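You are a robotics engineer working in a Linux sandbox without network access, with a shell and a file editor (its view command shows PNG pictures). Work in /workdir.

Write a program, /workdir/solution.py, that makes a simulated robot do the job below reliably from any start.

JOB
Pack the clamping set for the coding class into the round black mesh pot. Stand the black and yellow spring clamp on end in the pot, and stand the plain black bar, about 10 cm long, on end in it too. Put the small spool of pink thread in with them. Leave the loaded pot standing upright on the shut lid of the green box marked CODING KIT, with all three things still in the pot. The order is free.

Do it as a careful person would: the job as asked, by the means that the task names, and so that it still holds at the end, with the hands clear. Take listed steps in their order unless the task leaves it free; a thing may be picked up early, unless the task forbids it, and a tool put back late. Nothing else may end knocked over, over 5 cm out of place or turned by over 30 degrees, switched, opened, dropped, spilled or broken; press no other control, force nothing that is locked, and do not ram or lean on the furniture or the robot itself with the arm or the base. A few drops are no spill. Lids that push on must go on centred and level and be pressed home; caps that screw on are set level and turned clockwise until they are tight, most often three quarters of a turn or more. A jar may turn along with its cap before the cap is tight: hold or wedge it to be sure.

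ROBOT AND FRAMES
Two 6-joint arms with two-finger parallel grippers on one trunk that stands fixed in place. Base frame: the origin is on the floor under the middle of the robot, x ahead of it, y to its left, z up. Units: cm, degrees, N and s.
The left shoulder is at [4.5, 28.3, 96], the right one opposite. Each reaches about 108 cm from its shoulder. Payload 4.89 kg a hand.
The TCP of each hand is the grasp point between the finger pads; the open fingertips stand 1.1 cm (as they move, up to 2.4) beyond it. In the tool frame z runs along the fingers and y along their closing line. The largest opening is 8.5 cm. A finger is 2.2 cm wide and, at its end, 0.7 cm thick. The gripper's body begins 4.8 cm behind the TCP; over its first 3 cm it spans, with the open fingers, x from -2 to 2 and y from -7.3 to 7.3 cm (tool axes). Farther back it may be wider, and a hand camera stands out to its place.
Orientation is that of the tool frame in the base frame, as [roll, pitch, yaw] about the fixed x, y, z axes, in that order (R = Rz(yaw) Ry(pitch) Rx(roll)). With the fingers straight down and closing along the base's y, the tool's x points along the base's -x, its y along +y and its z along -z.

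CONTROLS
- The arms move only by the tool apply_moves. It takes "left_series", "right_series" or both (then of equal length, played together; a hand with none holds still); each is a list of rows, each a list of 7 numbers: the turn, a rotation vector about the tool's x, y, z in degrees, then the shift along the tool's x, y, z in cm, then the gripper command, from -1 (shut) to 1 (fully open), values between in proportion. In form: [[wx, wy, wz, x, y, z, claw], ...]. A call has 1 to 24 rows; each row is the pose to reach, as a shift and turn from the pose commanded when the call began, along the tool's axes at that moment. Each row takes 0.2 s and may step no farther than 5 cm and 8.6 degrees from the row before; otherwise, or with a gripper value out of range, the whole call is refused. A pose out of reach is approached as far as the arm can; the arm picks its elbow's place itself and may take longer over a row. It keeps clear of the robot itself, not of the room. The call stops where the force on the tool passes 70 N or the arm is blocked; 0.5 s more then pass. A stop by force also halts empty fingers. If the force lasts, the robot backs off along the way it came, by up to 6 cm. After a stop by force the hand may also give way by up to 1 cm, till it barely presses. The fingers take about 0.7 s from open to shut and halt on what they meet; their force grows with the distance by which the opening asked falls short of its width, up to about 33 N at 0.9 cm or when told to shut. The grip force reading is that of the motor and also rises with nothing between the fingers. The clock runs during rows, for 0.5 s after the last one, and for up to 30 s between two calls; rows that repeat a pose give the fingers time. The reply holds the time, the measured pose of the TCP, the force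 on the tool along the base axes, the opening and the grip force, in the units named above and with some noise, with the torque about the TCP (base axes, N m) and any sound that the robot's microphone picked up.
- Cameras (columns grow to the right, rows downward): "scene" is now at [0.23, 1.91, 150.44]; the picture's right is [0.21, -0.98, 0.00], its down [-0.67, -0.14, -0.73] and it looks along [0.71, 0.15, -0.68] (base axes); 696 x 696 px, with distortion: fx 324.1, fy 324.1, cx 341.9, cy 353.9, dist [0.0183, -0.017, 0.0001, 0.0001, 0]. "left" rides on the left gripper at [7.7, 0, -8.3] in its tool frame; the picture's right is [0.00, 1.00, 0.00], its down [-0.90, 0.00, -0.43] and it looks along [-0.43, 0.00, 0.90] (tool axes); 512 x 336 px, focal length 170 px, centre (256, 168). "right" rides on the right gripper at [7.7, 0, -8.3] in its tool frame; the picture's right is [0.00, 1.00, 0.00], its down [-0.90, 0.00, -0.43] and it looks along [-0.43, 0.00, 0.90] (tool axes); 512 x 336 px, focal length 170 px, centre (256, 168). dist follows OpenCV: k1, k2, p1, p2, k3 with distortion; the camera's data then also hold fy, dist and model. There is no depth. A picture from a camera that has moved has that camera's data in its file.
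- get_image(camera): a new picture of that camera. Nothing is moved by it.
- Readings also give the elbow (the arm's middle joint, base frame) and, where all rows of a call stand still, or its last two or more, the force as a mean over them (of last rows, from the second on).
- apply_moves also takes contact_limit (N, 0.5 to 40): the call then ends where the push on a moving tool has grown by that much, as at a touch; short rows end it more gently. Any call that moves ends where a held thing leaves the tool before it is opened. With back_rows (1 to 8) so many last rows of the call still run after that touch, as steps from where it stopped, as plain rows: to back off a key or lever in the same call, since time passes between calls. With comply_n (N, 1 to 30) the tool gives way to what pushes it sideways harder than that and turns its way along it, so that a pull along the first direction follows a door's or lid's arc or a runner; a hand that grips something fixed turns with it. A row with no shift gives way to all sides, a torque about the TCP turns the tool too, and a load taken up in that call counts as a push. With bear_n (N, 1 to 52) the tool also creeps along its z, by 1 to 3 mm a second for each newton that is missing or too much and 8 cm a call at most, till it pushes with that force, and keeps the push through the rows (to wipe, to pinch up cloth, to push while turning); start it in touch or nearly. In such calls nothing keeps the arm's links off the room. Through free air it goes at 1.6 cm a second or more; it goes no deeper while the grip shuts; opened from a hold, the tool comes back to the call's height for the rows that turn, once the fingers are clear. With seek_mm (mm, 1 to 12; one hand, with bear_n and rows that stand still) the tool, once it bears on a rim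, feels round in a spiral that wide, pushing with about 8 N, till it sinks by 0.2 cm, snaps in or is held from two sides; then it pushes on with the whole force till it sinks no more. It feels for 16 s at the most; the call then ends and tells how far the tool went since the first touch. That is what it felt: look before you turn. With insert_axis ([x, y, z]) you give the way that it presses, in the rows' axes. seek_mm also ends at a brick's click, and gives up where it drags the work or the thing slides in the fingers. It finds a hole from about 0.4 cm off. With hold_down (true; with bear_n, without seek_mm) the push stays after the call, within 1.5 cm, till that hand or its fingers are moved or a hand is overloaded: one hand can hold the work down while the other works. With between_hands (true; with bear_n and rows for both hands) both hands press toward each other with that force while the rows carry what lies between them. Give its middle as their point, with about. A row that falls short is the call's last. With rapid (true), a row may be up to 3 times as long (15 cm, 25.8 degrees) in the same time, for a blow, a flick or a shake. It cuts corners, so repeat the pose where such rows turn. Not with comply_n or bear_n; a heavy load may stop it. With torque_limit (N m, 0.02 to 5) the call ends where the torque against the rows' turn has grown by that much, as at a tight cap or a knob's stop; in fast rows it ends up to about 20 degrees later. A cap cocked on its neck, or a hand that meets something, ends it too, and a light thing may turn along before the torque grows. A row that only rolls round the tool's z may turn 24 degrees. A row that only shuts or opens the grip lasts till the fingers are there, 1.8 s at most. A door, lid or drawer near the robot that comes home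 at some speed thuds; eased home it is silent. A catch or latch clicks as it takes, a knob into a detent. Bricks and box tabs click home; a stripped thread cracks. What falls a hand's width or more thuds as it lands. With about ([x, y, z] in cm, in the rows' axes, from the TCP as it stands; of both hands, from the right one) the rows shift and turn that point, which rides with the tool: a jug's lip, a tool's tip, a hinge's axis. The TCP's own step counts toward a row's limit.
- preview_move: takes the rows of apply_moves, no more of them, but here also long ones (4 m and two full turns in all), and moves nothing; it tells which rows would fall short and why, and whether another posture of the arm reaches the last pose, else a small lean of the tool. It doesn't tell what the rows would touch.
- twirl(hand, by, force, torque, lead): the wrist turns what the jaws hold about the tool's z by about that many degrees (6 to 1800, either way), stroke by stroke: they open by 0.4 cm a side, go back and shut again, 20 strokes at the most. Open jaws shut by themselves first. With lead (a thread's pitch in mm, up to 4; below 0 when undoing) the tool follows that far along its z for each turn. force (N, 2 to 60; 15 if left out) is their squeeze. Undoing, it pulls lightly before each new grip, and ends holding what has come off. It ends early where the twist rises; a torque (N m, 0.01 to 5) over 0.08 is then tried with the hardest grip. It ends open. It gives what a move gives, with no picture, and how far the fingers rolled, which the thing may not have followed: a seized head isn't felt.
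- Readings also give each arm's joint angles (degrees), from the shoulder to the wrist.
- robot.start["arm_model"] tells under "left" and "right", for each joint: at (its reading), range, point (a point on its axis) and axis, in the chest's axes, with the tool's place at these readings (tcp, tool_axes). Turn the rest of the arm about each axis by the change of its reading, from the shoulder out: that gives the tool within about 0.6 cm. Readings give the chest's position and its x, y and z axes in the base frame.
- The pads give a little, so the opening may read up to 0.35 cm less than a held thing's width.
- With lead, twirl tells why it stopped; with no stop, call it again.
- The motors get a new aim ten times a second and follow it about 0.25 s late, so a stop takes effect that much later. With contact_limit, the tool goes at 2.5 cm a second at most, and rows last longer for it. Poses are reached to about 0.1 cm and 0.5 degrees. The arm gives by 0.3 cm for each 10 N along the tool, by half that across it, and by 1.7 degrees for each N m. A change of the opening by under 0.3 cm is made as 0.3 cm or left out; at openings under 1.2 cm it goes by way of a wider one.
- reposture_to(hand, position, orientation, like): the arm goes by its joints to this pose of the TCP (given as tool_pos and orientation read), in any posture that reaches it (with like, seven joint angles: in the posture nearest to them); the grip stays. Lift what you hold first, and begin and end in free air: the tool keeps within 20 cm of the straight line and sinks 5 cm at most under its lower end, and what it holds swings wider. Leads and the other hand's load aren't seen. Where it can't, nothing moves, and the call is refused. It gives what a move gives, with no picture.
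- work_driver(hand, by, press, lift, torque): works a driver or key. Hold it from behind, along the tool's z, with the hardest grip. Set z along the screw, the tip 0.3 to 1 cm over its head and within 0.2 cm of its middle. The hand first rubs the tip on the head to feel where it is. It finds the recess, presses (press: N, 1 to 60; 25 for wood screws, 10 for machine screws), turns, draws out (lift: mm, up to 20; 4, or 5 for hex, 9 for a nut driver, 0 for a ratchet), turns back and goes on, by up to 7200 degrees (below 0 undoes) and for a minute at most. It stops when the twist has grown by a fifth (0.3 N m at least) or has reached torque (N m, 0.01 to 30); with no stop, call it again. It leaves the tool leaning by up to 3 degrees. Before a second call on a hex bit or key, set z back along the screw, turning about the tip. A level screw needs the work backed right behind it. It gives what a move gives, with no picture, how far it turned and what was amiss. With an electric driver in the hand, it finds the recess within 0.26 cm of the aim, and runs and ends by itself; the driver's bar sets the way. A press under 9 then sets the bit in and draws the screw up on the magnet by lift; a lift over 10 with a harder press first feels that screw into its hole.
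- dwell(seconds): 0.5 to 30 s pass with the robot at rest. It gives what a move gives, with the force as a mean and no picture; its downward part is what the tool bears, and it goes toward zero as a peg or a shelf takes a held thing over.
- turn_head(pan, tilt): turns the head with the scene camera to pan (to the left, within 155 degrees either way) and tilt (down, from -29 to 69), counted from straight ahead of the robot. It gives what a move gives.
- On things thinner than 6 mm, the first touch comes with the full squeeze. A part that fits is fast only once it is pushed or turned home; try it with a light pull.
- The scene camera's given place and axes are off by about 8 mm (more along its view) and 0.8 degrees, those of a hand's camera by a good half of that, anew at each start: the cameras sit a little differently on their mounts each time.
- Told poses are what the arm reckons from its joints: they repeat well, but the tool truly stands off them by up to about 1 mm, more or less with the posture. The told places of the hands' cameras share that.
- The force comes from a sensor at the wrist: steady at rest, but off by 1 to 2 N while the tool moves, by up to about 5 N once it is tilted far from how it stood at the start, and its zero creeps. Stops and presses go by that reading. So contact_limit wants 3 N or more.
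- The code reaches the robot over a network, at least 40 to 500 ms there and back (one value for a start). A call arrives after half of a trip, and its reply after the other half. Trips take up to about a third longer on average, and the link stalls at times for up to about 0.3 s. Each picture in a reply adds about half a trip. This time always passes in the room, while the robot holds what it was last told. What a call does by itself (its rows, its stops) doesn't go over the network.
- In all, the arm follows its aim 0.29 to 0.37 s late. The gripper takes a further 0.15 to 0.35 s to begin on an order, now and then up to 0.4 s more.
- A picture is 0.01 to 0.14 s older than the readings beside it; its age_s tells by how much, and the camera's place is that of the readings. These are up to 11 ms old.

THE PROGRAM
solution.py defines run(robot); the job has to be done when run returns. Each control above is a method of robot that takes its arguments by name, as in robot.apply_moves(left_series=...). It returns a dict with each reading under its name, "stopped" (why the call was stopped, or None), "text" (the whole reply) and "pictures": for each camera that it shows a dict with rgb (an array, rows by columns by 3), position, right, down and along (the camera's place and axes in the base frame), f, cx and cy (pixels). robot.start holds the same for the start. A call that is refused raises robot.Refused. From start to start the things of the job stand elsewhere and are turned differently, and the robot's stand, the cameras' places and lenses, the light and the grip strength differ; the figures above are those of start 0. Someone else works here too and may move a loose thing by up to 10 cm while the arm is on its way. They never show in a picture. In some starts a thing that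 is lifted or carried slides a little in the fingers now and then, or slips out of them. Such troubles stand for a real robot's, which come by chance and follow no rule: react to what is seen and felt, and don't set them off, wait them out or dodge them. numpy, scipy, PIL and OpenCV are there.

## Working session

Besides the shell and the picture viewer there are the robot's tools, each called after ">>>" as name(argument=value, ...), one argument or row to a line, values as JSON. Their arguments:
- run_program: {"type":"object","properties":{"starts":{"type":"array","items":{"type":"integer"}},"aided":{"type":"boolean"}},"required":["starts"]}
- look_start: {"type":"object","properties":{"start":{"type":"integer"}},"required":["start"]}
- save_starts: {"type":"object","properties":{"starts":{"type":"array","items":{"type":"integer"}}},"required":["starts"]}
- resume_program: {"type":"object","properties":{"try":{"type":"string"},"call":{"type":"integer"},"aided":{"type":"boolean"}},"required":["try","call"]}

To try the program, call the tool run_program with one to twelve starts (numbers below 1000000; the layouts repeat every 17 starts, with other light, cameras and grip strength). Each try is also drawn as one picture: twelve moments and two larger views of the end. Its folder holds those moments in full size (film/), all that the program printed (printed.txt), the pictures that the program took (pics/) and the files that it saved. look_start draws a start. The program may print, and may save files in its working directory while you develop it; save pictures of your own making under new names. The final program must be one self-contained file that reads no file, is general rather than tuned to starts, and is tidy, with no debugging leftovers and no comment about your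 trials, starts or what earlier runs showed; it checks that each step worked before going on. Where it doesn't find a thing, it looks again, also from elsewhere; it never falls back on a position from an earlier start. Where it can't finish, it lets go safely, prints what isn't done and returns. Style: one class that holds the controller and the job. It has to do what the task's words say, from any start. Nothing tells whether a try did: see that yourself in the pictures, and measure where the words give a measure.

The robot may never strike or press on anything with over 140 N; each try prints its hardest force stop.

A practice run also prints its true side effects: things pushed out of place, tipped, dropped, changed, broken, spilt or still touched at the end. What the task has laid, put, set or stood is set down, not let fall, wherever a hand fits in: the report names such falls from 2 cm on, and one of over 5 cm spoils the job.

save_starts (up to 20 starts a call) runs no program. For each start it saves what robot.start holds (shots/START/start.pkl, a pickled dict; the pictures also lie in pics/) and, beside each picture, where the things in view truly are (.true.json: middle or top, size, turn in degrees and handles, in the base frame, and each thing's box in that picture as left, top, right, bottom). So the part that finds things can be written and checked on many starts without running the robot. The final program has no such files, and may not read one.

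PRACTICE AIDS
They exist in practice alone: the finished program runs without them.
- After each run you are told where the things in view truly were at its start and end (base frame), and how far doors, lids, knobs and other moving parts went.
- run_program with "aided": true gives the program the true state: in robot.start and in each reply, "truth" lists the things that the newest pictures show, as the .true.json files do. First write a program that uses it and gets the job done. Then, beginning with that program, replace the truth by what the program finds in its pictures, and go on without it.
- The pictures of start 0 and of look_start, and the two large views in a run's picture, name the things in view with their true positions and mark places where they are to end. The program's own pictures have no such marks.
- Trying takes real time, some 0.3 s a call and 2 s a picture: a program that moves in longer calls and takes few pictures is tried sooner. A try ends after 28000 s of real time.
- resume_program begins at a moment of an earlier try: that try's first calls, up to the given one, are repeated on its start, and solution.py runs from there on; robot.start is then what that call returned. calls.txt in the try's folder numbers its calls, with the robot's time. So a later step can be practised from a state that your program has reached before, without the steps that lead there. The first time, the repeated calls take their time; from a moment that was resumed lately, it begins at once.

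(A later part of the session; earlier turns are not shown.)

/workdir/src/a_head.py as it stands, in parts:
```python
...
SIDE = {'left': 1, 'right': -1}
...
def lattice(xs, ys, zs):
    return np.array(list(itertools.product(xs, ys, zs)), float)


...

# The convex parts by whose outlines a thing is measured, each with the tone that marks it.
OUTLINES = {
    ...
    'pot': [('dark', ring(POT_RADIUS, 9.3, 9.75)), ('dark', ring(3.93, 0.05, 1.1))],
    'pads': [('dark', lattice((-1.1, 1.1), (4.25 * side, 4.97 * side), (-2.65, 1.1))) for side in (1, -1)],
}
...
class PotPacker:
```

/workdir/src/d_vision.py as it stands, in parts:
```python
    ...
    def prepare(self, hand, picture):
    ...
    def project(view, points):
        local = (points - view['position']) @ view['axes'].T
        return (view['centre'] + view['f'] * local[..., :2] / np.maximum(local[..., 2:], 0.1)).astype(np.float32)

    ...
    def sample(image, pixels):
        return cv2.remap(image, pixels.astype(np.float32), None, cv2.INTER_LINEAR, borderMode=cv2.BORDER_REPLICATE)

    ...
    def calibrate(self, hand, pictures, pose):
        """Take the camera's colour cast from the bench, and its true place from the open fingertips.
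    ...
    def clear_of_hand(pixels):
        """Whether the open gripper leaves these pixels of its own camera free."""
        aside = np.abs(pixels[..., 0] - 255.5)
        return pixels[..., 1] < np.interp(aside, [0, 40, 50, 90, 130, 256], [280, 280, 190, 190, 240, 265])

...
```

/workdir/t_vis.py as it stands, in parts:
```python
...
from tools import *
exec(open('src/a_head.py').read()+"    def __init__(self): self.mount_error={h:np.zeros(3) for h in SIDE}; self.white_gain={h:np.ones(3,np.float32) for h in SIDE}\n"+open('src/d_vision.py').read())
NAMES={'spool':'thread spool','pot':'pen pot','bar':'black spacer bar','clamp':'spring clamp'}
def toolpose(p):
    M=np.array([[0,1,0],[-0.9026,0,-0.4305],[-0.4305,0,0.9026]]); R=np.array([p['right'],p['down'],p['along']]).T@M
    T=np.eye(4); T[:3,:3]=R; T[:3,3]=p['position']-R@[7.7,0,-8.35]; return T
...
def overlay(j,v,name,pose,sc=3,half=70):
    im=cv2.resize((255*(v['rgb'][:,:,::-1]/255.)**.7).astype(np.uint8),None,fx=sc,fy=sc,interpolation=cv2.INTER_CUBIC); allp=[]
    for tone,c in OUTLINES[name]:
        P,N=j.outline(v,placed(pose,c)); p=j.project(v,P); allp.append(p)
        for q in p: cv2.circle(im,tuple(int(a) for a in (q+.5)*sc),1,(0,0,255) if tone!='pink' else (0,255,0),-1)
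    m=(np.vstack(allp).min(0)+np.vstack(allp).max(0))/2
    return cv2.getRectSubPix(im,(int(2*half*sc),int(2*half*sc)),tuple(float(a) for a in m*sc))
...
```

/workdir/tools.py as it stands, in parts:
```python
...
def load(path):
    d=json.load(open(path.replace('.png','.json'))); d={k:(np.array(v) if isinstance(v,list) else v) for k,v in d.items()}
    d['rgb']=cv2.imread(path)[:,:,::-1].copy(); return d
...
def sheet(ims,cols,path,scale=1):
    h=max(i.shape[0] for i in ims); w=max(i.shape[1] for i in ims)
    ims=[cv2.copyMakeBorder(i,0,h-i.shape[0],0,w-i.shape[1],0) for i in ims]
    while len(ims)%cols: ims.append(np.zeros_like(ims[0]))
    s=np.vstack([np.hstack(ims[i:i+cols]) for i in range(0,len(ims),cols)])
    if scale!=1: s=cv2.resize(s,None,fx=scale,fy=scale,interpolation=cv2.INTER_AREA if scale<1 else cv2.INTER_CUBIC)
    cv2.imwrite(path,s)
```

```bash
cd /workdir && cat exp2.py exp3.py st1.py; python3 -c "
import pickle,glob
for d in ['002_start0','003_start0','004_start0','005_start0']:
    L=pickle.load(open(f'runs/{d}/log.pkl','rb')); print(d,[(i,t,c) for i,(t,c,r) in enumerate(L)])
L=pickle.load(open('runs/007_start18/log.pkl','rb'))
r=L[3][2]; print(r.keys()); print({k:(v if k!='rgb' else v.shape) for k,v in r['pictures']['left'].items()})
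for t in r['truth']: print(t)
"
```

```text
def unit(a): return np.array([np.cos(np.radians(a)), np.sin(np.radians(a)), 0])
def run(robot):
    j = Base(robot); L, R = 'left', 'right'
    j.travel(L, tool([40, 40, 115])); j.look('scene'); j.jaws(R, 4.5)
    j.travel(R, tool([55, -8, 105])); j.look(R); j.show('black spacer bar')
    b = j.truth['black spacer bar']; hd = (b['yaw'] + 90) % 180
    B = frame(b['centre'], z=hd)       # x toward the future foot
    H = frame([-5 + 1.3, 0, 0.13]) @ tool([0, 0, 0], 0, 45, True) @ frame([0, 0, -2.4])
    G = B @ H
    print(j.ik(R, G))
    j.travel(R, shifted(G, [0, 0, 12])); j.look(R); j.show('black spacer bar')
    b = j.truth['black spacer bar']; hd = (b['yaw'] + 90) % 180
    G = frame(b['centre'], z=hd) @ H
    j.line(R, shifted(G, [0, 0, 3]))
    j.line(R, G, 1, contact_limit=6); j.jaws(R, 0); j.look(R, 'bar grip'); j.show('black spacer bar')
    j.line(R, shifted(G, [0, 0, 20]), 2); j.look(R, 'bar up'); j.show('black spacer bar')
    print(robot.dwell(seconds=1)['right_contact_force'])
    pot = np.array(j.truth['pen pot']['centre'])
    P = frame(pot + 2.2 * unit(40) + [0, 0, 86.9 - 86.4], z=40, y=90, x=180) @ H
    print(j.ik(R, P))
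    j.travel(R, shifted(P, [0, 0, 13]), 3); j.look(R, 'bar above'); j.show('black spacer bar', 'pen pot')
    j.line(R, shifted(P, [0, 0, 1]), 1.5)
    j.line(R, shifted(P, [0, 0, -.5]), .15, contact_limit=3); j.look(R, 'bar in'); j.show('black spacer bar', 'pen pot')
    j.jaws(R, 2.4); j.line(R, shifted(j.aim[R] @ frame([0, 0, -3]), [0, 0, 2]), 1); j.look(R, 'released'); j.show('black spacer bar', 'pen pot')
    j.line(R, shifted(j.aim[R], [0, 0, 8]))
    j.travel(R, tool([66, 9, 102], 20, -10)); j.look(R, 'top'); j.show('black spacer bar', 'pen pot', 'thread spool')
    j.travel(R, tool([40, -35, 115]))
    # clamp
    c = j.truth['spring clamp']; C = frame(c['centre'], z=c['yaw']) @ frame([7.6, -2.0, 0])   # nose, x out of the nose
    j.jaws(L, 4.5)
    j.travel(L, tool([C[0, 3] + 6, C[1, 3] + 6, 96], -31, -25)); j.look(L, 'clamp top'); j.show('spring clamp')
    c = j.truth['spring clamp']; C = frame(c['centre'], z=c['yaw']) @ frame([7.6, -2.0, 0])
    for flip_side in (1,):
        H = frame([-12.3, 3.55, -1.2 + .25 + 1.1 * np.sin(np.radians(35))], z=-12) @ tool([0, 0, 0], 0, 35, True) @ frame([0, 0, -2.4])
    G = C @ H; print(j.ik(L, G))
    j.travel(L, shifted(G, [0, 0, 10])); j.line(L, shifted(G, [0, 0, 3])); j.look(L, 'clamp pre')
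    j.line(L, G, 1, contact_limit=6); j.jaws(L, 0); j.look(L, 'clamp grip'); j.show('spring clamp')
    c = j.truth['spring clamp']; C = frame(c['centre'], z=c['yaw']) @ frame([7.6, -2.0, 0]); H = np.linalg.inv(C) @ j.aim[L]
    j.line(L, shifted(G, [0, 0, 22]), 2); j.look(L, 'clamp up'); j.show('spring clamp')
    print(robot.dwell(seconds=1)['left_contact_force'])
    pot = np.array(j.truth['pen pot']['centre'])
    P = frame(pot - 1.7 * unit(0) + [0, 0, 82.0 - 86.4], z=0, y=90 + 4, x=180) @ H
    print(j.ik(L, P))
    j.travel(L, shifted(P, [0, 0, 13]), 3); j.look(L, 'clamp above'); j.show('spring clamp', 'pen pot')
    j.line(L, shifted(P, [0, 0, 3]), .5, contact_limit=3); j.look(L, 'clamp mid'); j.show('spring clamp', 'pen pot')
    j.line(L, shifted(P, [0, 0, -.7]), .2, contact_limit=3); j.look(L, 'clamp in'); j.show('spring clamp', 'pen pot', 'black spacer bar', 'thread spool')
    j.jaws(L, 3.2); j.line(L, shifted(j.aim[L] @ frame([0, 0, -4]), [0, 0, 2]), 1); j.look(L, 'released'); j.show('spring clamp', 'pen pot', 'black spacer bar', 'thread spool')
    j.line(L, shifted(j.aim[L], [0, 0, 8]))
    j.travel(L, tool([66, 9, 104], 0, -10)); j.look(L, 'top'); j.show('spring clamp', 'pen pot', 'black spacer bar', 'thread spool')
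    pickle.dump(j.log, open('log.pkl', 'wb'))
def run(robot):
    j = Base(robot); L, R = 'left', 'right'; ALL = ('spring clamp', 'pen pot', 'black spacer bar', 'thread spool')
    j.jaws(L, 8.5); j.look(L)
    pot = np.array(j.truth['pen pot']['centre'])
    G = tool([pot[0], pot[1], 89.3], 0, 58) @ frame([0, 0, .3])
    j.travel(L, shifted(G @ frame([0, 0, -8]), [0, 0, 8])); j.line(L, G @ frame([0, 0, -8])); j.look(L, 'pre')
    j.line(L, G, .5, contact_limit=4); j.look(L, 'at'); j.show(*ALL)
    j.jaws(L, 0); j.look(L, 'grip'); j.show(*ALL)
    print(robot.dwell(seconds=1)['left_contact_force'])
    j.line(L, shifted(G, [-4, 0, 29]), 2); j.look(L, 'up'); j.show(*ALL)
    print(robot.dwell(seconds=1)['left_contact_force'])
    d = np.array([89 - pot[0], 11.3 - pot[1], 25.2])
    j.line(L, shifted(G, d + [0, 0, 3]), 2); j.look(L, 'over'); j.show(*ALL)
    j.line(L, shifted(G, d + [0, 0, -1]), .2, contact_limit=4); j.look(L, 'down'); j.show(*ALL)
    j.jaws(L, 8.5); j.line(L, j.aim[L] @ frame([0, 0, -10]), 1); j.look(L, 'off'); j.show(*ALL)
    j.travel(L, tool([50, 30, 125])); j.look('scene')
    j.travel(L, tool([30, 5, 135], 90)); j.state = robot.turn_head(pan=5, tilt=15); j.look('scene')
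    j.jaws(L, 2.8); j.travel(L, tool([30, 5, 135], 0)); j.look('scene')
    pickle.dump(j.log, open('log.pkl', 'wb'))
from tools import *
import glob, sys, time
def heightmap(views):
    X0,Y0,NX,NY=30,-70,90,160
    votes=np.zeros((NX,NY,50),int)
    G=[cv2.cvtColor(v['rgb'],cv2.COLOR_RGB2GRAY) for v in views]
    body=cv2.dilate((np.percentile(G,90,axis=0)<70).astype(np.uint8),np.ones((9,9)))>0
    body[:190]=False
    sg=cv2.StereoSGBM_create(0,96,5,P1=8*25,P2=32*25,disp12MaxDiff=1,uniquenessRatio=12,speckleWindowSize=60,speckleRange=1,preFilterCap=31,mode=cv2.STEREO_SGBM_MODE_HH)
    dbg=[]
    for a,b in zip(views[1:],views):
        # b warped to a's rotation
        K=np.array([[a['f'],0,a['cx']-.5],[0,a['f'],a['cy']-.5],[0,0,1]])
        base=b['position']-a['position']; B=np.linalg.norm(base); r=base/B; d=np.cross(a['along'],r); d/=np.linalg.norm(d); Rn=np.array([r,d,np.cross(r,d)])
        ims=[]
        for v in (a,b):
            H=K@Rn@np.array([v['right'],v['down'],v['along']]).T@np.linalg.inv(K)
            g=(255*(cv2.GaussianBlur(v['rgb'],(0,0),.7)/255.)**.6).astype(np.uint8)
            ims.append(cv2.warpPerspective(g,H,(512,336)))
        disp=sg.compute(*[cv2.copyMakeBorder(i,0,0,96,0,cv2.BORDER_CONSTANT) for i in ims])[:,96:]/16.
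        v,u=np.nonzero((disp>12)&~body); dd=disp[v,u]; ub=(u-dd).astype(int); ok=(ub>2)&~body[v,np.clip(ub,0,511)]
        u,v,dd=u[ok],v[ok],dd[ok]
        P=a['position']+(np.linalg.inv(K)@np.stack([u,v,np.ones_like(u)])*(a['f']*B/dd)).T@Rn
        I=np.floor(P-[X0,Y0,81.5]).astype(int); ok=((I>=0)&(I<votes.shape)).all(1)
        occ=np.zeros(votes.shape,bool); occ[tuple(I[ok].T)]=True
        from scipy import ndimage
        votes+=ndimage.maximum_filter(occ,(1,1,3))
        dbg.append(cv2.applyColorMap(np.clip(disp*3,0,255).astype(np.uint8),cv2.COLORMAP_JET))
    solid=votes>=2
    return (solid*np.arange(50)).max(2),dbg
out=[]
for s in (0,3,4,6,9,15):
    V=[load(f) for f in sorted(glob.glob(f'runs/006_start{s}/pics/*left.png'))[1:]]
    t=time.time(); H,dbg=heightmap(V); print(time.time()-t)
    out.append(cv2.resize(cv2.applyColorMap(np.clip(H[::-1,::-1]*7,0,255).astype(np.uint8),cv2.COLORMAP_TURBO),None,fx=3.6,fy=3.6,interpolation=0))
    if s==0: out+= [V[2]['rgb'][:,:,::-1],V[5]['rgb'][:,:,::-1],dbg[4]]
sheet(out,3,'v/a.png')
002_start0 [(0, 'spring clamp', 'left'), (1, 'pen pot', 'left'), (2, 'pen pot', 'left'), (3, 'pen pot', 'left'), (4, 'thread spool', 'left'), (5, 'black spacer bar', 'right')]
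003_start0 [(0, 'profile', 'right'), (1, 'profile', 'right'), (2, 'profile', 'right'), (3, '', 'left'), (4, 'spool grip', 'left'), (5, 'spool lifted', 'left'), (6, 'above', 'left'), (7, 'in', 'left'), (8, '', 'scene'), (9, 'released', 'left'), (10, 'after', 'left')]
004_start0 [(0, '', 'scene'), (1, '', 'right'), (2, '', 'right'), (3, 'bar grip', 'right'), (4, 'bar up', 'right'), (5, 'bar above', 'right'), (6, 'bar in', 'right'), (7, 'released', 'right'), (8, 'top', 'right'), (9, 'clamp top', 'left'), (10, 'clamp pre', 'left'), (11, 'clamp grip', 'left'), (12, 'clamp up', 'left'), (13, 'clamp above', 'left'), (14, 'clamp mid', 'left'), (15, 'clamp in', 'left'), (16, 'released', 'left'), (17, 'top', 'left')]
005_start0 [(0, '', 'left'), (1, 'pre', 'left'), (2, 'at', 'left'), (3, 'grip', 'left'), (4, 'up', 'left'), (5, 'over', 'left'), (6, 'down', 'left'), (7, 'off', 'left'), (8, '', 'scene'), (9, '', 'scene'), (10, '', 'scene')]
dict_keys(['stopped', 'text', 'taken', 'truth', 'pictures'])
{'position': array([ 39.05,  31.95, 136.56]), 'right': array([ 4.e-04,  1.e+00, -5.e-04]), 'down': array([7.248e-01, 1.000e-04, 6.890e-01]), 'along': array([ 6.890e-01, -6.000e-04, -7.248e-01]), 'f': 169.7, 'cx': 256.0, 'cy': 168.0, 'age_s': 0.027, 'rgb': (336, 512, 3)}
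{'name': 'thread spool', 'centre': [52.0, -18.7, 83.6], 'size': [2.8, 2.8, 4.3], 'yaw': -100.0, 'tilt': 0, 'foot_top_z': [81.5, 85.8]}
{'name': 'pen pot', 'centre': [69.4, -3.4, 86.4], 'size': [8.0, 8.0, 9.8], 'yaw': 159.0, 'tilt': 0, 'foot_top_z': [81.5, 91.3]}
{'name': 'spring clamp', 'centre': [59.9, 44.8, 82.7], 'size': [15.2, 4.3, 2.3], 'yaw': -74.0, 'tilt': 2, 'foot_top_z': [81.4, 84.1], 'handles': [[56.9, 47.7, 82.6]]}
{'name': 'black spacer bar', 'centre': [65.5, -20.0, 82.4], 'size': [1.6, 10.0, 1.8], 'yaw': -149.0, 'tilt': 0, 'foot_top_z': [81.5, 83.3]}
{'name': 'kit box', 'centre': [92.0, 1.3, 103.4], 'size': [27.2, 22.6, 6.1], 'yaw': -91.0, 'tilt': 0, 'foot_top_z': [100.4, 106.5]}
{'name': 'lamp pouch', 'centre': [45.6, -55.2, 82.3], 'size': [9.0, 6.0, 1.5], 'yaw': -48.0, 'tilt': 4, 'foot_top_z': [81.2, 83.4]}
{'name': 'light sensor pouch', 'centre': [49.9, -47.0, 82.2], 'size': [10.0, 6.5, 1.4], 'yaw': -119.0, 'tilt': 0, 'foot_top_z': [81.5, 82.8]}
```

View /workdir/start0/pics/000_scene.png

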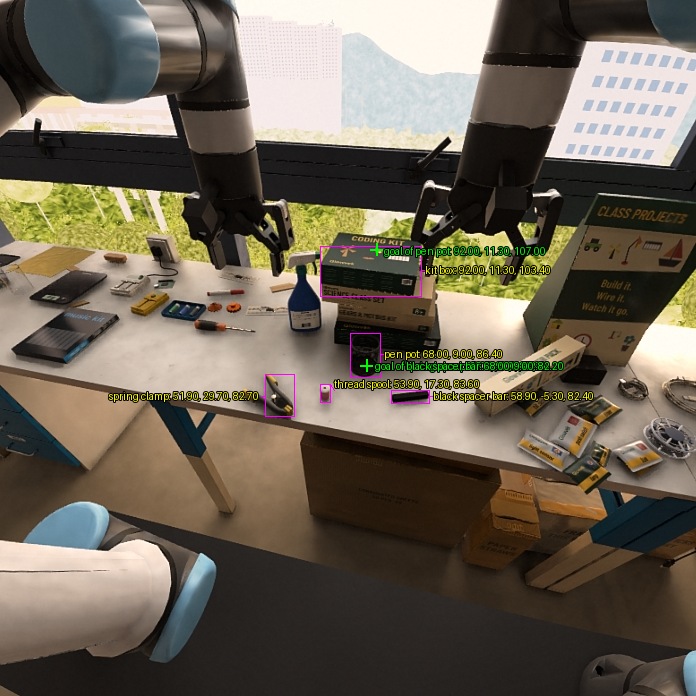

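```bash
cd /workdir && cat > t_cal.py <<'EOF'
from t_vis import *
out=[]
for d in sorted(glob.glob('runs/007_*'))[:4]:
    L=pickle.load(open(d+'/log.pkl','rb')); j=PotPacker()
    for h in SIDE:
        P=[r['pictures'][c] for t,c,r in L if t=='A' and c==h]
        ok=j.calibrate(h,P,toolpose(P[-1])); print(d,h,ok,np.round(j.mount_error[h],2))
        v=j.prepare(h,dict(P[-1],rgb=np.max([p['rgb'] for p in P],axis=0)))
        im=overlay(j,v,'pads',toolpose(P[-1]),2.5,130)
        out.append(im[200:520])
sheet(out,2,'v/a.png')
EOF
python3 t_cal.py
```

```text
runs/007_start18 left True [0.28 0.24 0.18]
runs/007_start18 right True [0.16 0.32 0.04]
runs/007_start19 left True [-0.3   0.15  0.52]
runs/007_start19 right True [-0.13  0.29  0.53]
runs/007_start21 left True [ 0.13  0.16 -0.06]
runs/007_start21 right True [0.1  0.53 0.28]
runs/007_start23 left True [-0.13  0.23  0.24]
runs/007_start23 right True [ 0.02  0.52 -0.12]
```

View /workdir/v/a.png

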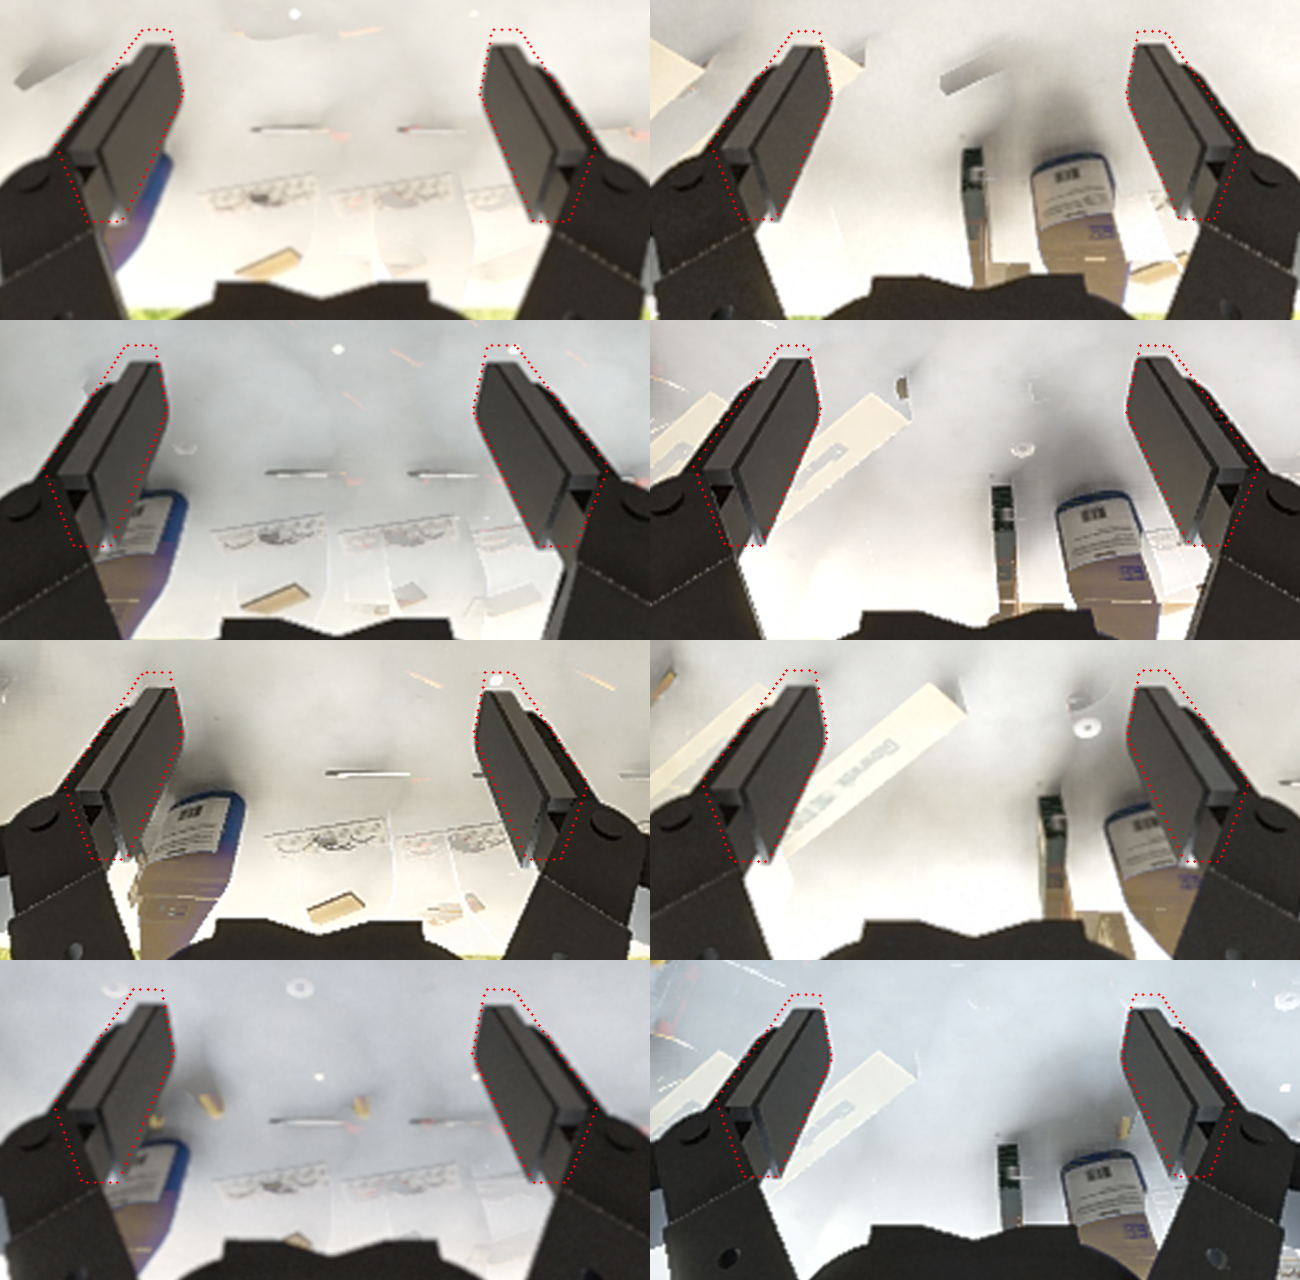

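```bash
cd /workdir && cat > t_cal2.py <<'EOF'
from t_vis import *
rows=[]
def edge(g,p0,p1):
    t=np.linspace(0,1,200); P=np.outer(1-t,p0)+np.outer(t,p1)
    s=cv2.remap(g,P[None].astype(np.float32),None,cv2.INTER_LINEAR)[0]
    lo,hi=np.percentile(s,[5,95]); k=np.argmax(s<(lo+hi)/2); return P[k]
G=[]
for d in sorted(glob.glob('runs/007_*')):
    L=pickle.load(open(d+'/log.pkl','rb'))
    for h in SIDE:
        P=[r['pictures'][c] for t,c,r in L if t=='A' and c==h]
        G.append(np.max([p['rgb'] for p in P],axis=0))
for d in sorted(glob.glob('runs/006_*')):
    G.append(np.max([load(f)['rgb'] for f in sorted(glob.glob(d+'/pics/*left.png'))],axis=0))
for g in G:
    g=g.astype(np.float32).mean(2); big=cv2.resize(g,None,fx=6,fy=6,interpolation=cv2.INTER_CUBIC)
    m=big<(np.median(g[150:185,150:360])+60)/2
    r=[]
    for sd in (-1,1):
        mm=m[:, ::-1] if sd>0 else m
        sub=mm[185*6:270*6,160*6:225*6]
        n,lab=cv2.connectedComponents(sub.astype(np.uint8)); k=np.argmax(np.bincount(lab[lab>0])); sub=lab==k
        top=np.argmax(sub.sum(1)>30)/6+185
        inner=np.where(sub.any(1),sub.shape[1]-np.argmax(sub[:,::-1],axis=1),0)/6+160
        vv=np.arange(len(inner))/6+185
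        a=(vv>top+3)&(vv<top+16); b=(vv>top+25)&(vv<top+42)
        la,lb=np.polyfit(vv[a],inner[a],1),np.polyfit(vv[b],inner[b],1); vc=(lb[1]-la[1])/(la[0]-lb[0])
        r+=[top,256-np.polyval(la,top),vc,256-np.polyval(la,vc),lb[0]]
    rows.append(r)
rows=np.array(rows); np.set_printoptions(precision=2,suppress=True,linewidth=150); print(rows); print(np.median(rows,0),rows.mean(0),rows.std(0))
im=cv2.resize((255*(G[3][180:300,120:230,::-1]/255)**.5).astype(np.uint8),None,fx=7,fy=7,interpolation=cv2.INTER_CUBIC); cv2.imwrite('v/a.png',im)
EOF
python3 t_cal2.py
```

```text
[[198.5   67.05 219.73  62.48  -0.4  198.67  59.3  220.92  55.27  -0.41]
 [197.    64.87 219.    60.58  -0.44 196.33  60.15 218.16  55.86  -0.45]
 [201.5   59.58 422.62  16.79   0.21 202.    70.27 224.2   65.67  -0.46]
 [198.    63.29 220.53  58.79  -0.45 197.33  66.78 220.22  62.22  -0.45]
 [199.83  63.13 151.61  75.83   0.47 201.17  59.93 223.58  55.77  -0.39]
 [194.67  65.5  218.1   61.61  -0.48 195.17  61.72  98.02  85.31   0.4 ]
 [198.83  60.7  156.71  68.15   0.37 199.5   65.45 220.66  61.32  -0.42]
 [193.5   61.91 215.71  57.94  -0.46 193.67  60.72 221.52  55.31   2.2 ]
 [197.5   57.25 254.09  46.42  -0.15 198.67  63.71 219.82  59.4   -0.44]
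 [208.5   62.25 229.47  58.05  -0.4  208.33  51.55 222.88  31.     0.  ]
 [196.33  59.78 227.9   37.83   0.2  196.5   67.69 218.67  62.91  -0.52]
 [192.33  74.7  215.9   68.98  -0.47 192.33  69.27 216.6   47.48  -0.1 ]
 [199.67  54.47 219.82  50.85  -0.36 199.83  65.72 220.12  61.7   -0.44]
 [210.    61.62 229.85  57.67  -0.38 209.17  60.56 229.87  56.65  -0.41]
 [206.    64.97 238.09  56.92   0.78 206.33  69.72 228.46  64.53  -0.43]
 [195.83  62.46 217.29  58.27  -0.43 195.33  62.35 216.61  57.59  -0.42]
 [202.    59.96 233.21  54.27   2.15 201.17  70.65 223.19  65.84  -0.47]
 [203.17  68.15 236.55  61.17   1.72 203.33  63.85 225.82  59.23  -0.41]
 [198.33  70.05 230.76  61.48   2.28 199.17  66.31 205.67  64.92   0.02]
 [191.33  62.74 213.06  58.52  -0.48 190.33  59.83 210.89  56.15  -0.42]
 [207.5   68.52 237.33  61.33   3.06 209.    62.88 230.31  58.4   -0.35]
 [202.    59.21 252.44   6.62   1.93 202.67  63.36 222.5   59.92  -0.38]]
[198.67  62.6  224.22  58.4   -0.25 199.33  63.54 220.79  59.31  -0.41] [199.65  63.28 229.99  54.57   0.38 199.82  63.72 215.39  59.2   -0.22] [ 4.97  4.44 48.29 15.53  1.09  5.11  4.43 26.2   9.22  0.57]
```

View /workdir/v/a.png

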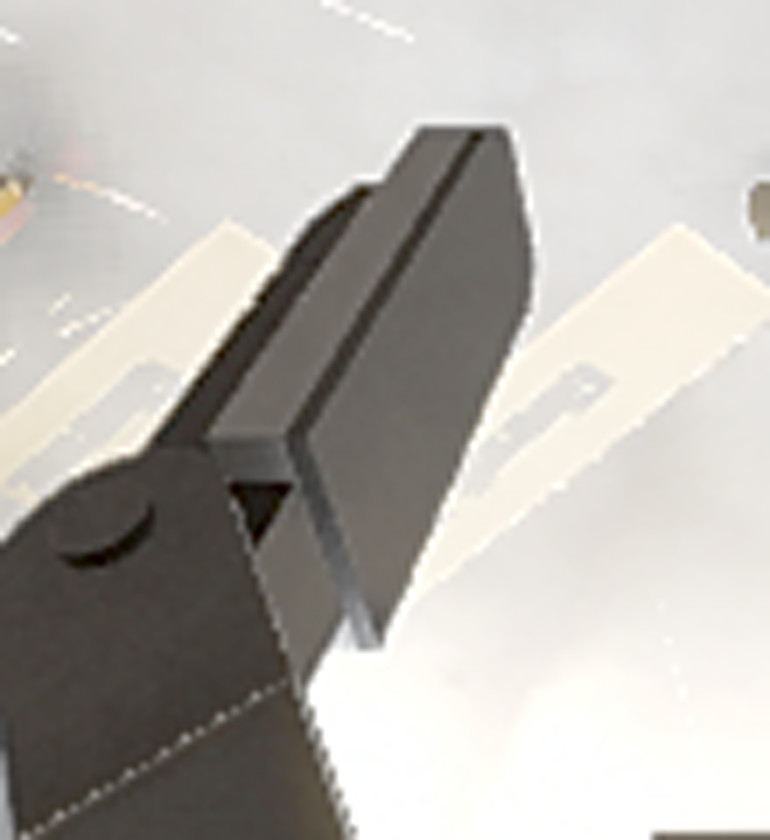

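```bash
cd /workdir && python3 - <<'EOF'
s=open('src/a_head.py').read()
s=s.replace("""# The convex parts by""",'''def pad(side):
    """One of the pads of the open gripper, with its rounded tip."""
    sections = ((-2.65, 1.1), (0.65, 1.1), (0.87, 1.04), (1.04, 0.87), (1.1, 0.65))
    return np.vstack([lattice((-half, half), (4.25 * side, 4.97 * side), (z,)) for z, half in sections])


# The convex parts by''')
s=s.replace("""[('dark', lattice((-1.1, 1.1), (4.25 * side, 4.97 * side), (-2.65, 1.1))) for side in (1, -1)]""","[('dark', pad(1)), ('dark', pad(-1))]")
open('src/a_head.py','w').write(s)
EOF
cat > t_cal.py <<'EOF'
from t_vis import *
out=[];E=[]
for d in sorted(glob.glob('runs/007_*')):
    L=pickle.load(open(d+'/log.pkl','rb')); j=PotPacker()
    for h in SIDE:
        P=[r['pictures'][c] for t,c,r in L if t=='A' and c==h]
        ok=j.calibrate(h,P,toolpose(P[-1])); print(d,h,ok,np.round(j.mount_error[h],2)); E.append(j.mount_error[h])
        v=j.prepare(h,dict(P[-1],rgb=np.max([p['rgb'] for p in P],axis=0)))
        im=overlay(j,v,'pads',toolpose(P[-1]),2,110)
        out.append(im[140:310])
print(np.mean(E,0),np.std(E,0))
sheet(out,3,'v/a.png')
EOF
python3 t_cal.py
```

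```text
runs/007_start18 left True [0.3  0.13 0.29]
runs/007_start18 right True [0.14 0.2  0.11]
runs/007_start19 left False [-0.27  0.02  0.76]
runs/007_start19 right True [-0.13  0.23  0.56]
runs/007_start21 left True [ 0.24 -0.04  0.06]
runs/007_start21 right True [0.08 0.39 0.49]
runs/007_start23 left True [-0.11  0.18  0.31]
runs/007_start23 right True [ 0.02  0.52 -0.14]
runs/007_start24 left True [-0.1   0.08 -0.01]
runs/007_start24 right True [-0.14 -0.48  0.43]
runs/007_start26 left True [-0.3   0.27  0.27]
runs/007_start26 right False [0.23 0.69 1.43]
runs/007_start29 left True [-0.39 -0.07 -0.34]
runs/007_start29 right True [ 0.01 -0.7  -0.06]
runs/007_start32 left False [-0.07 -0.2   1.09]
runs/007_start32 right True [0.02 0.28 0.12]
[-0.0304086   0.093836    0.33619786] [0.19219075 0.33651509 0.4436645 ]
```

View /workdir/v/a.png

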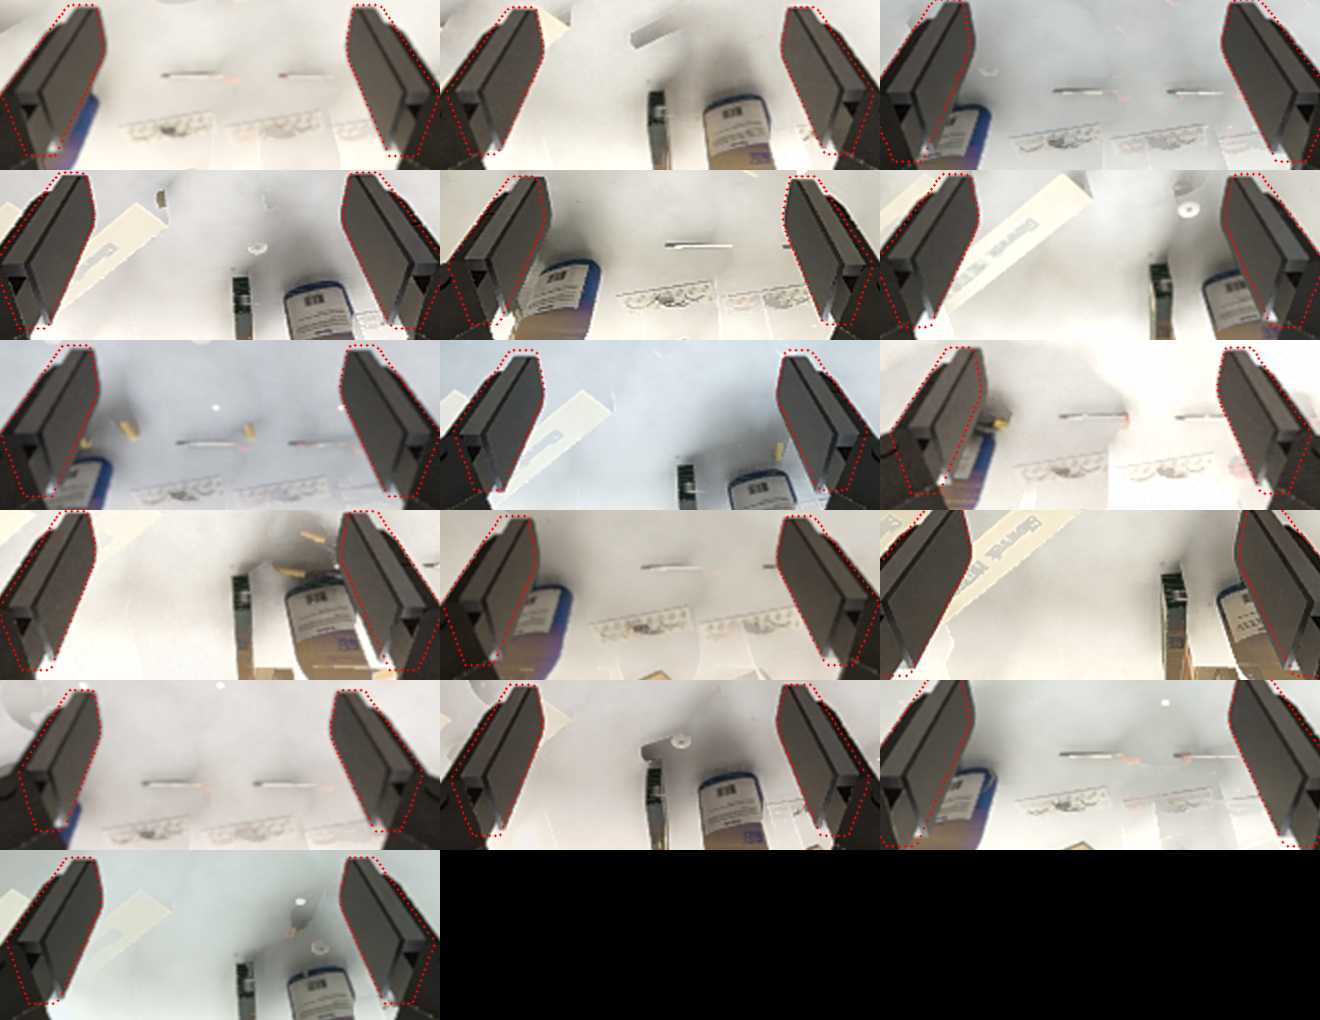

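```bash
cd /workdir && python3 - <<'EOF'
s=open('src/a_head.py').read()
a=s.index('def pad(side)'); b=s.index('# The convex parts by')
s=s[:a]+'''def pad(side, thickness, root):
    """As much of a pad of the open gripper as lies before root, with its rounded tip."""
    sections = ((root, 1.1), (0.65, 1.1), (0.87, 1.04), (1.04, 0.87), (1.1, 0.65))
    return np.vstack([lattice((-half, half), (4.25 * side, (4.25 + thickness) * side), (z,)) for z, half in sections])


'''+s[b:]
s=s.replace("[('dark', pad(1)), ('dark', pad(-1))]","[('dark', pad(side, *part)) for side in (1, -1) for part in ((0.75, 0.2), (0.1, -2.65))]")
open('src/a_head.py','w').write(s)
EOF
python3 t_cal.py
```

```text
runs/007_start18 left True [0.26 0.05 0.06]
runs/007_start18 right True [ 0.15  0.17 -0.04]
runs/007_start19 left True [-0.36 -0.07  0.42]
runs/007_start19 right True [-0.11  0.19  0.44]
runs/007_start21 left True [ 0.13 -0.14 -0.27]
runs/007_start21 right True [0.14 0.32 0.19]
runs/007_start23 left True [-0.17  0.03  0.09]
runs/007_start23 right True [ 0.05  0.34 -0.23]
runs/007_start24 left False [-0.22 -0.02 -0.44]
runs/007_start24 right True [-0.06 -0.58  0.1 ]
runs/007_start26 left True [-0.38  0.19 -0.07]
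runs/007_start26 right True [0.3  0.62 1.17]
runs/007_start29 left True [-0.4  -0.12 -0.48]
runs/007_start29 right True [ 0.03 -0.74 -0.25]
runs/007_start32 left True [-0.15 -0.28  0.77]
runs/007_start32 right True [ 0.01  0.23 -0.07]
[-0.04893173  0.01270643  0.08699724] [0.21305572 0.33198754 0.42548606]
```

View /workdir/v/a.png

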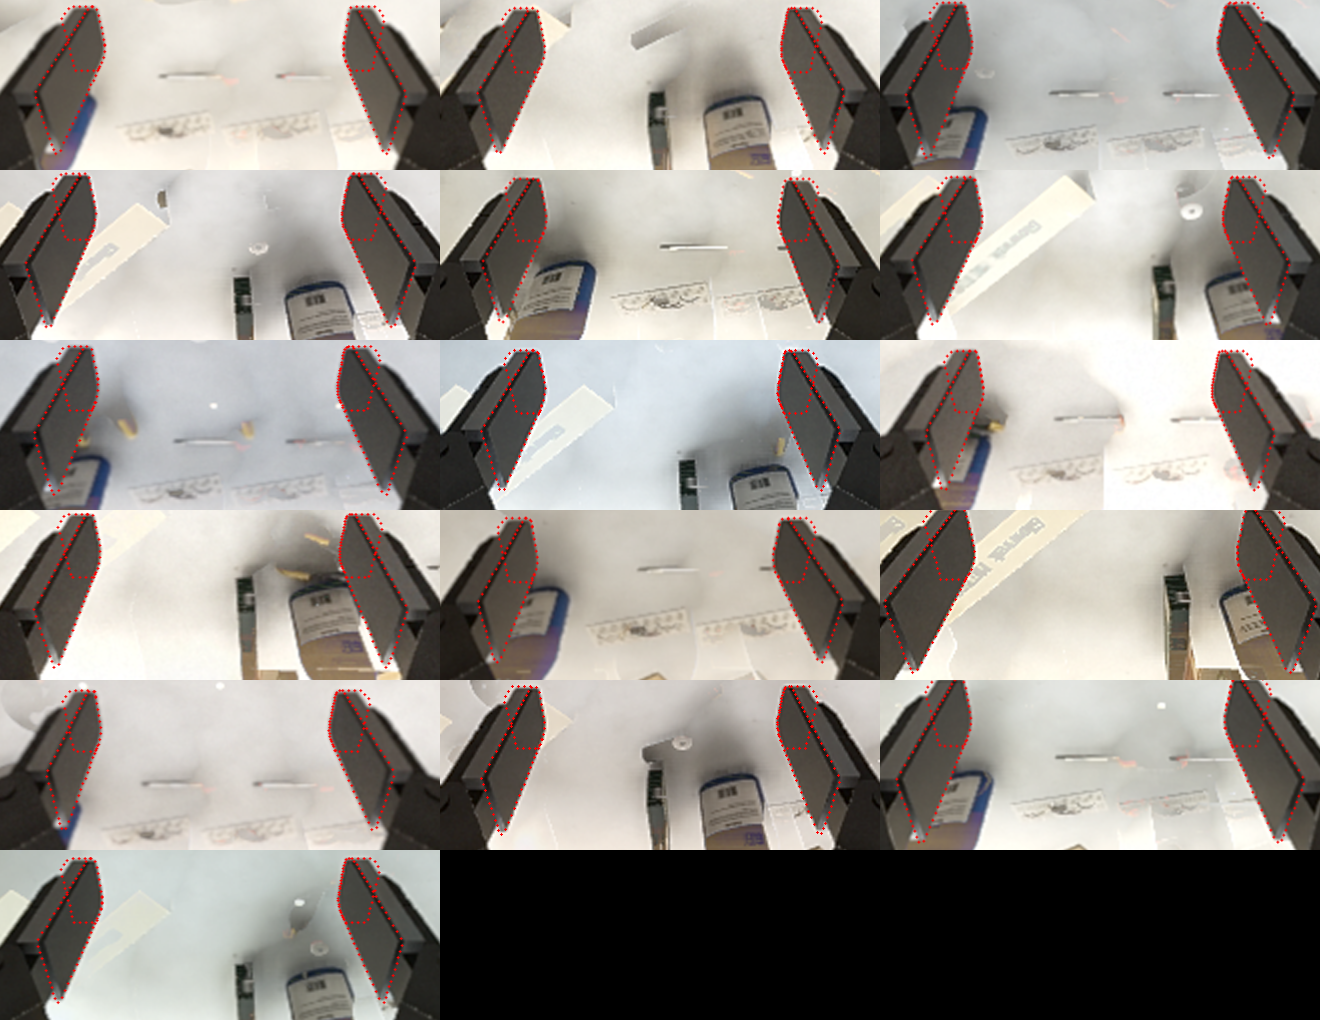

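```bash
cd /workdir && cat > t_plan.py <<'EOF'
from t_vis import *
def stack(j,views,img,height,cell=0.25):
    xs, ys = np.meshgrid(np.arange(95,38,-cell),np.arange(80,-62,-cell), indexing='ij')
    layers=[]
    for view in views:
        pixels = j.project(view, np.dstack([xs, ys, np.full_like(xs, height)]))
        seen = (np.abs(pixels[..., 0] - 255.5) < 255) & (pixels[..., 1] > 0) & j.clear_of_hand(pixels)
        layers.append(np.where(seen[...,None], j.sample(img(view), pixels).reshape(*xs.shape,-1), np.nan))
    return np.array(layers)
out=[]
import warnings; warnings.simplefilter('ignore')
for d in sorted(glob.glob('runs/007_*')):
    L=pickle.load(open(d+'/log.pkl','rb')); j=PotPacker()
    for h in SIDE:
        P=[r['pictures'][c] for t,c,r in L if t=='A' and c==h]; j.calibrate(h,P,toolpose(P[-1]))
    V=[(c,j.prepare(c,r['pictures'][c])) for t,c,r in L]
    for c,v in V: v['wb']=(v['rgb']*j.white_gain[c]/np.percentile(v['rgb'][:200].mean(2),80)*220).astype(np.float32)
    V=[v for c,v in V]
    S=stack(j,V,lambda v:v['wb'],82.7)
    g=S.mean(-1); order=np.argsort(np.where(np.isnan(g),np.inf,-g),0); n=np.isfinite(g).sum(0); k=np.take_along_axis(order,((n-1)*0.3).round().astype(int)[None],0)
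    im=np.take_along_axis(S,k[...,None],0)[0]
    out.append(np.clip(np.nan_to_num(im),0,255).astype(np.uint8)[:,:,::-1].copy())
sheet(out,2,'v/a.png',1.25)
EOF
python3 t_plan.py
```

```text
(no output)
```

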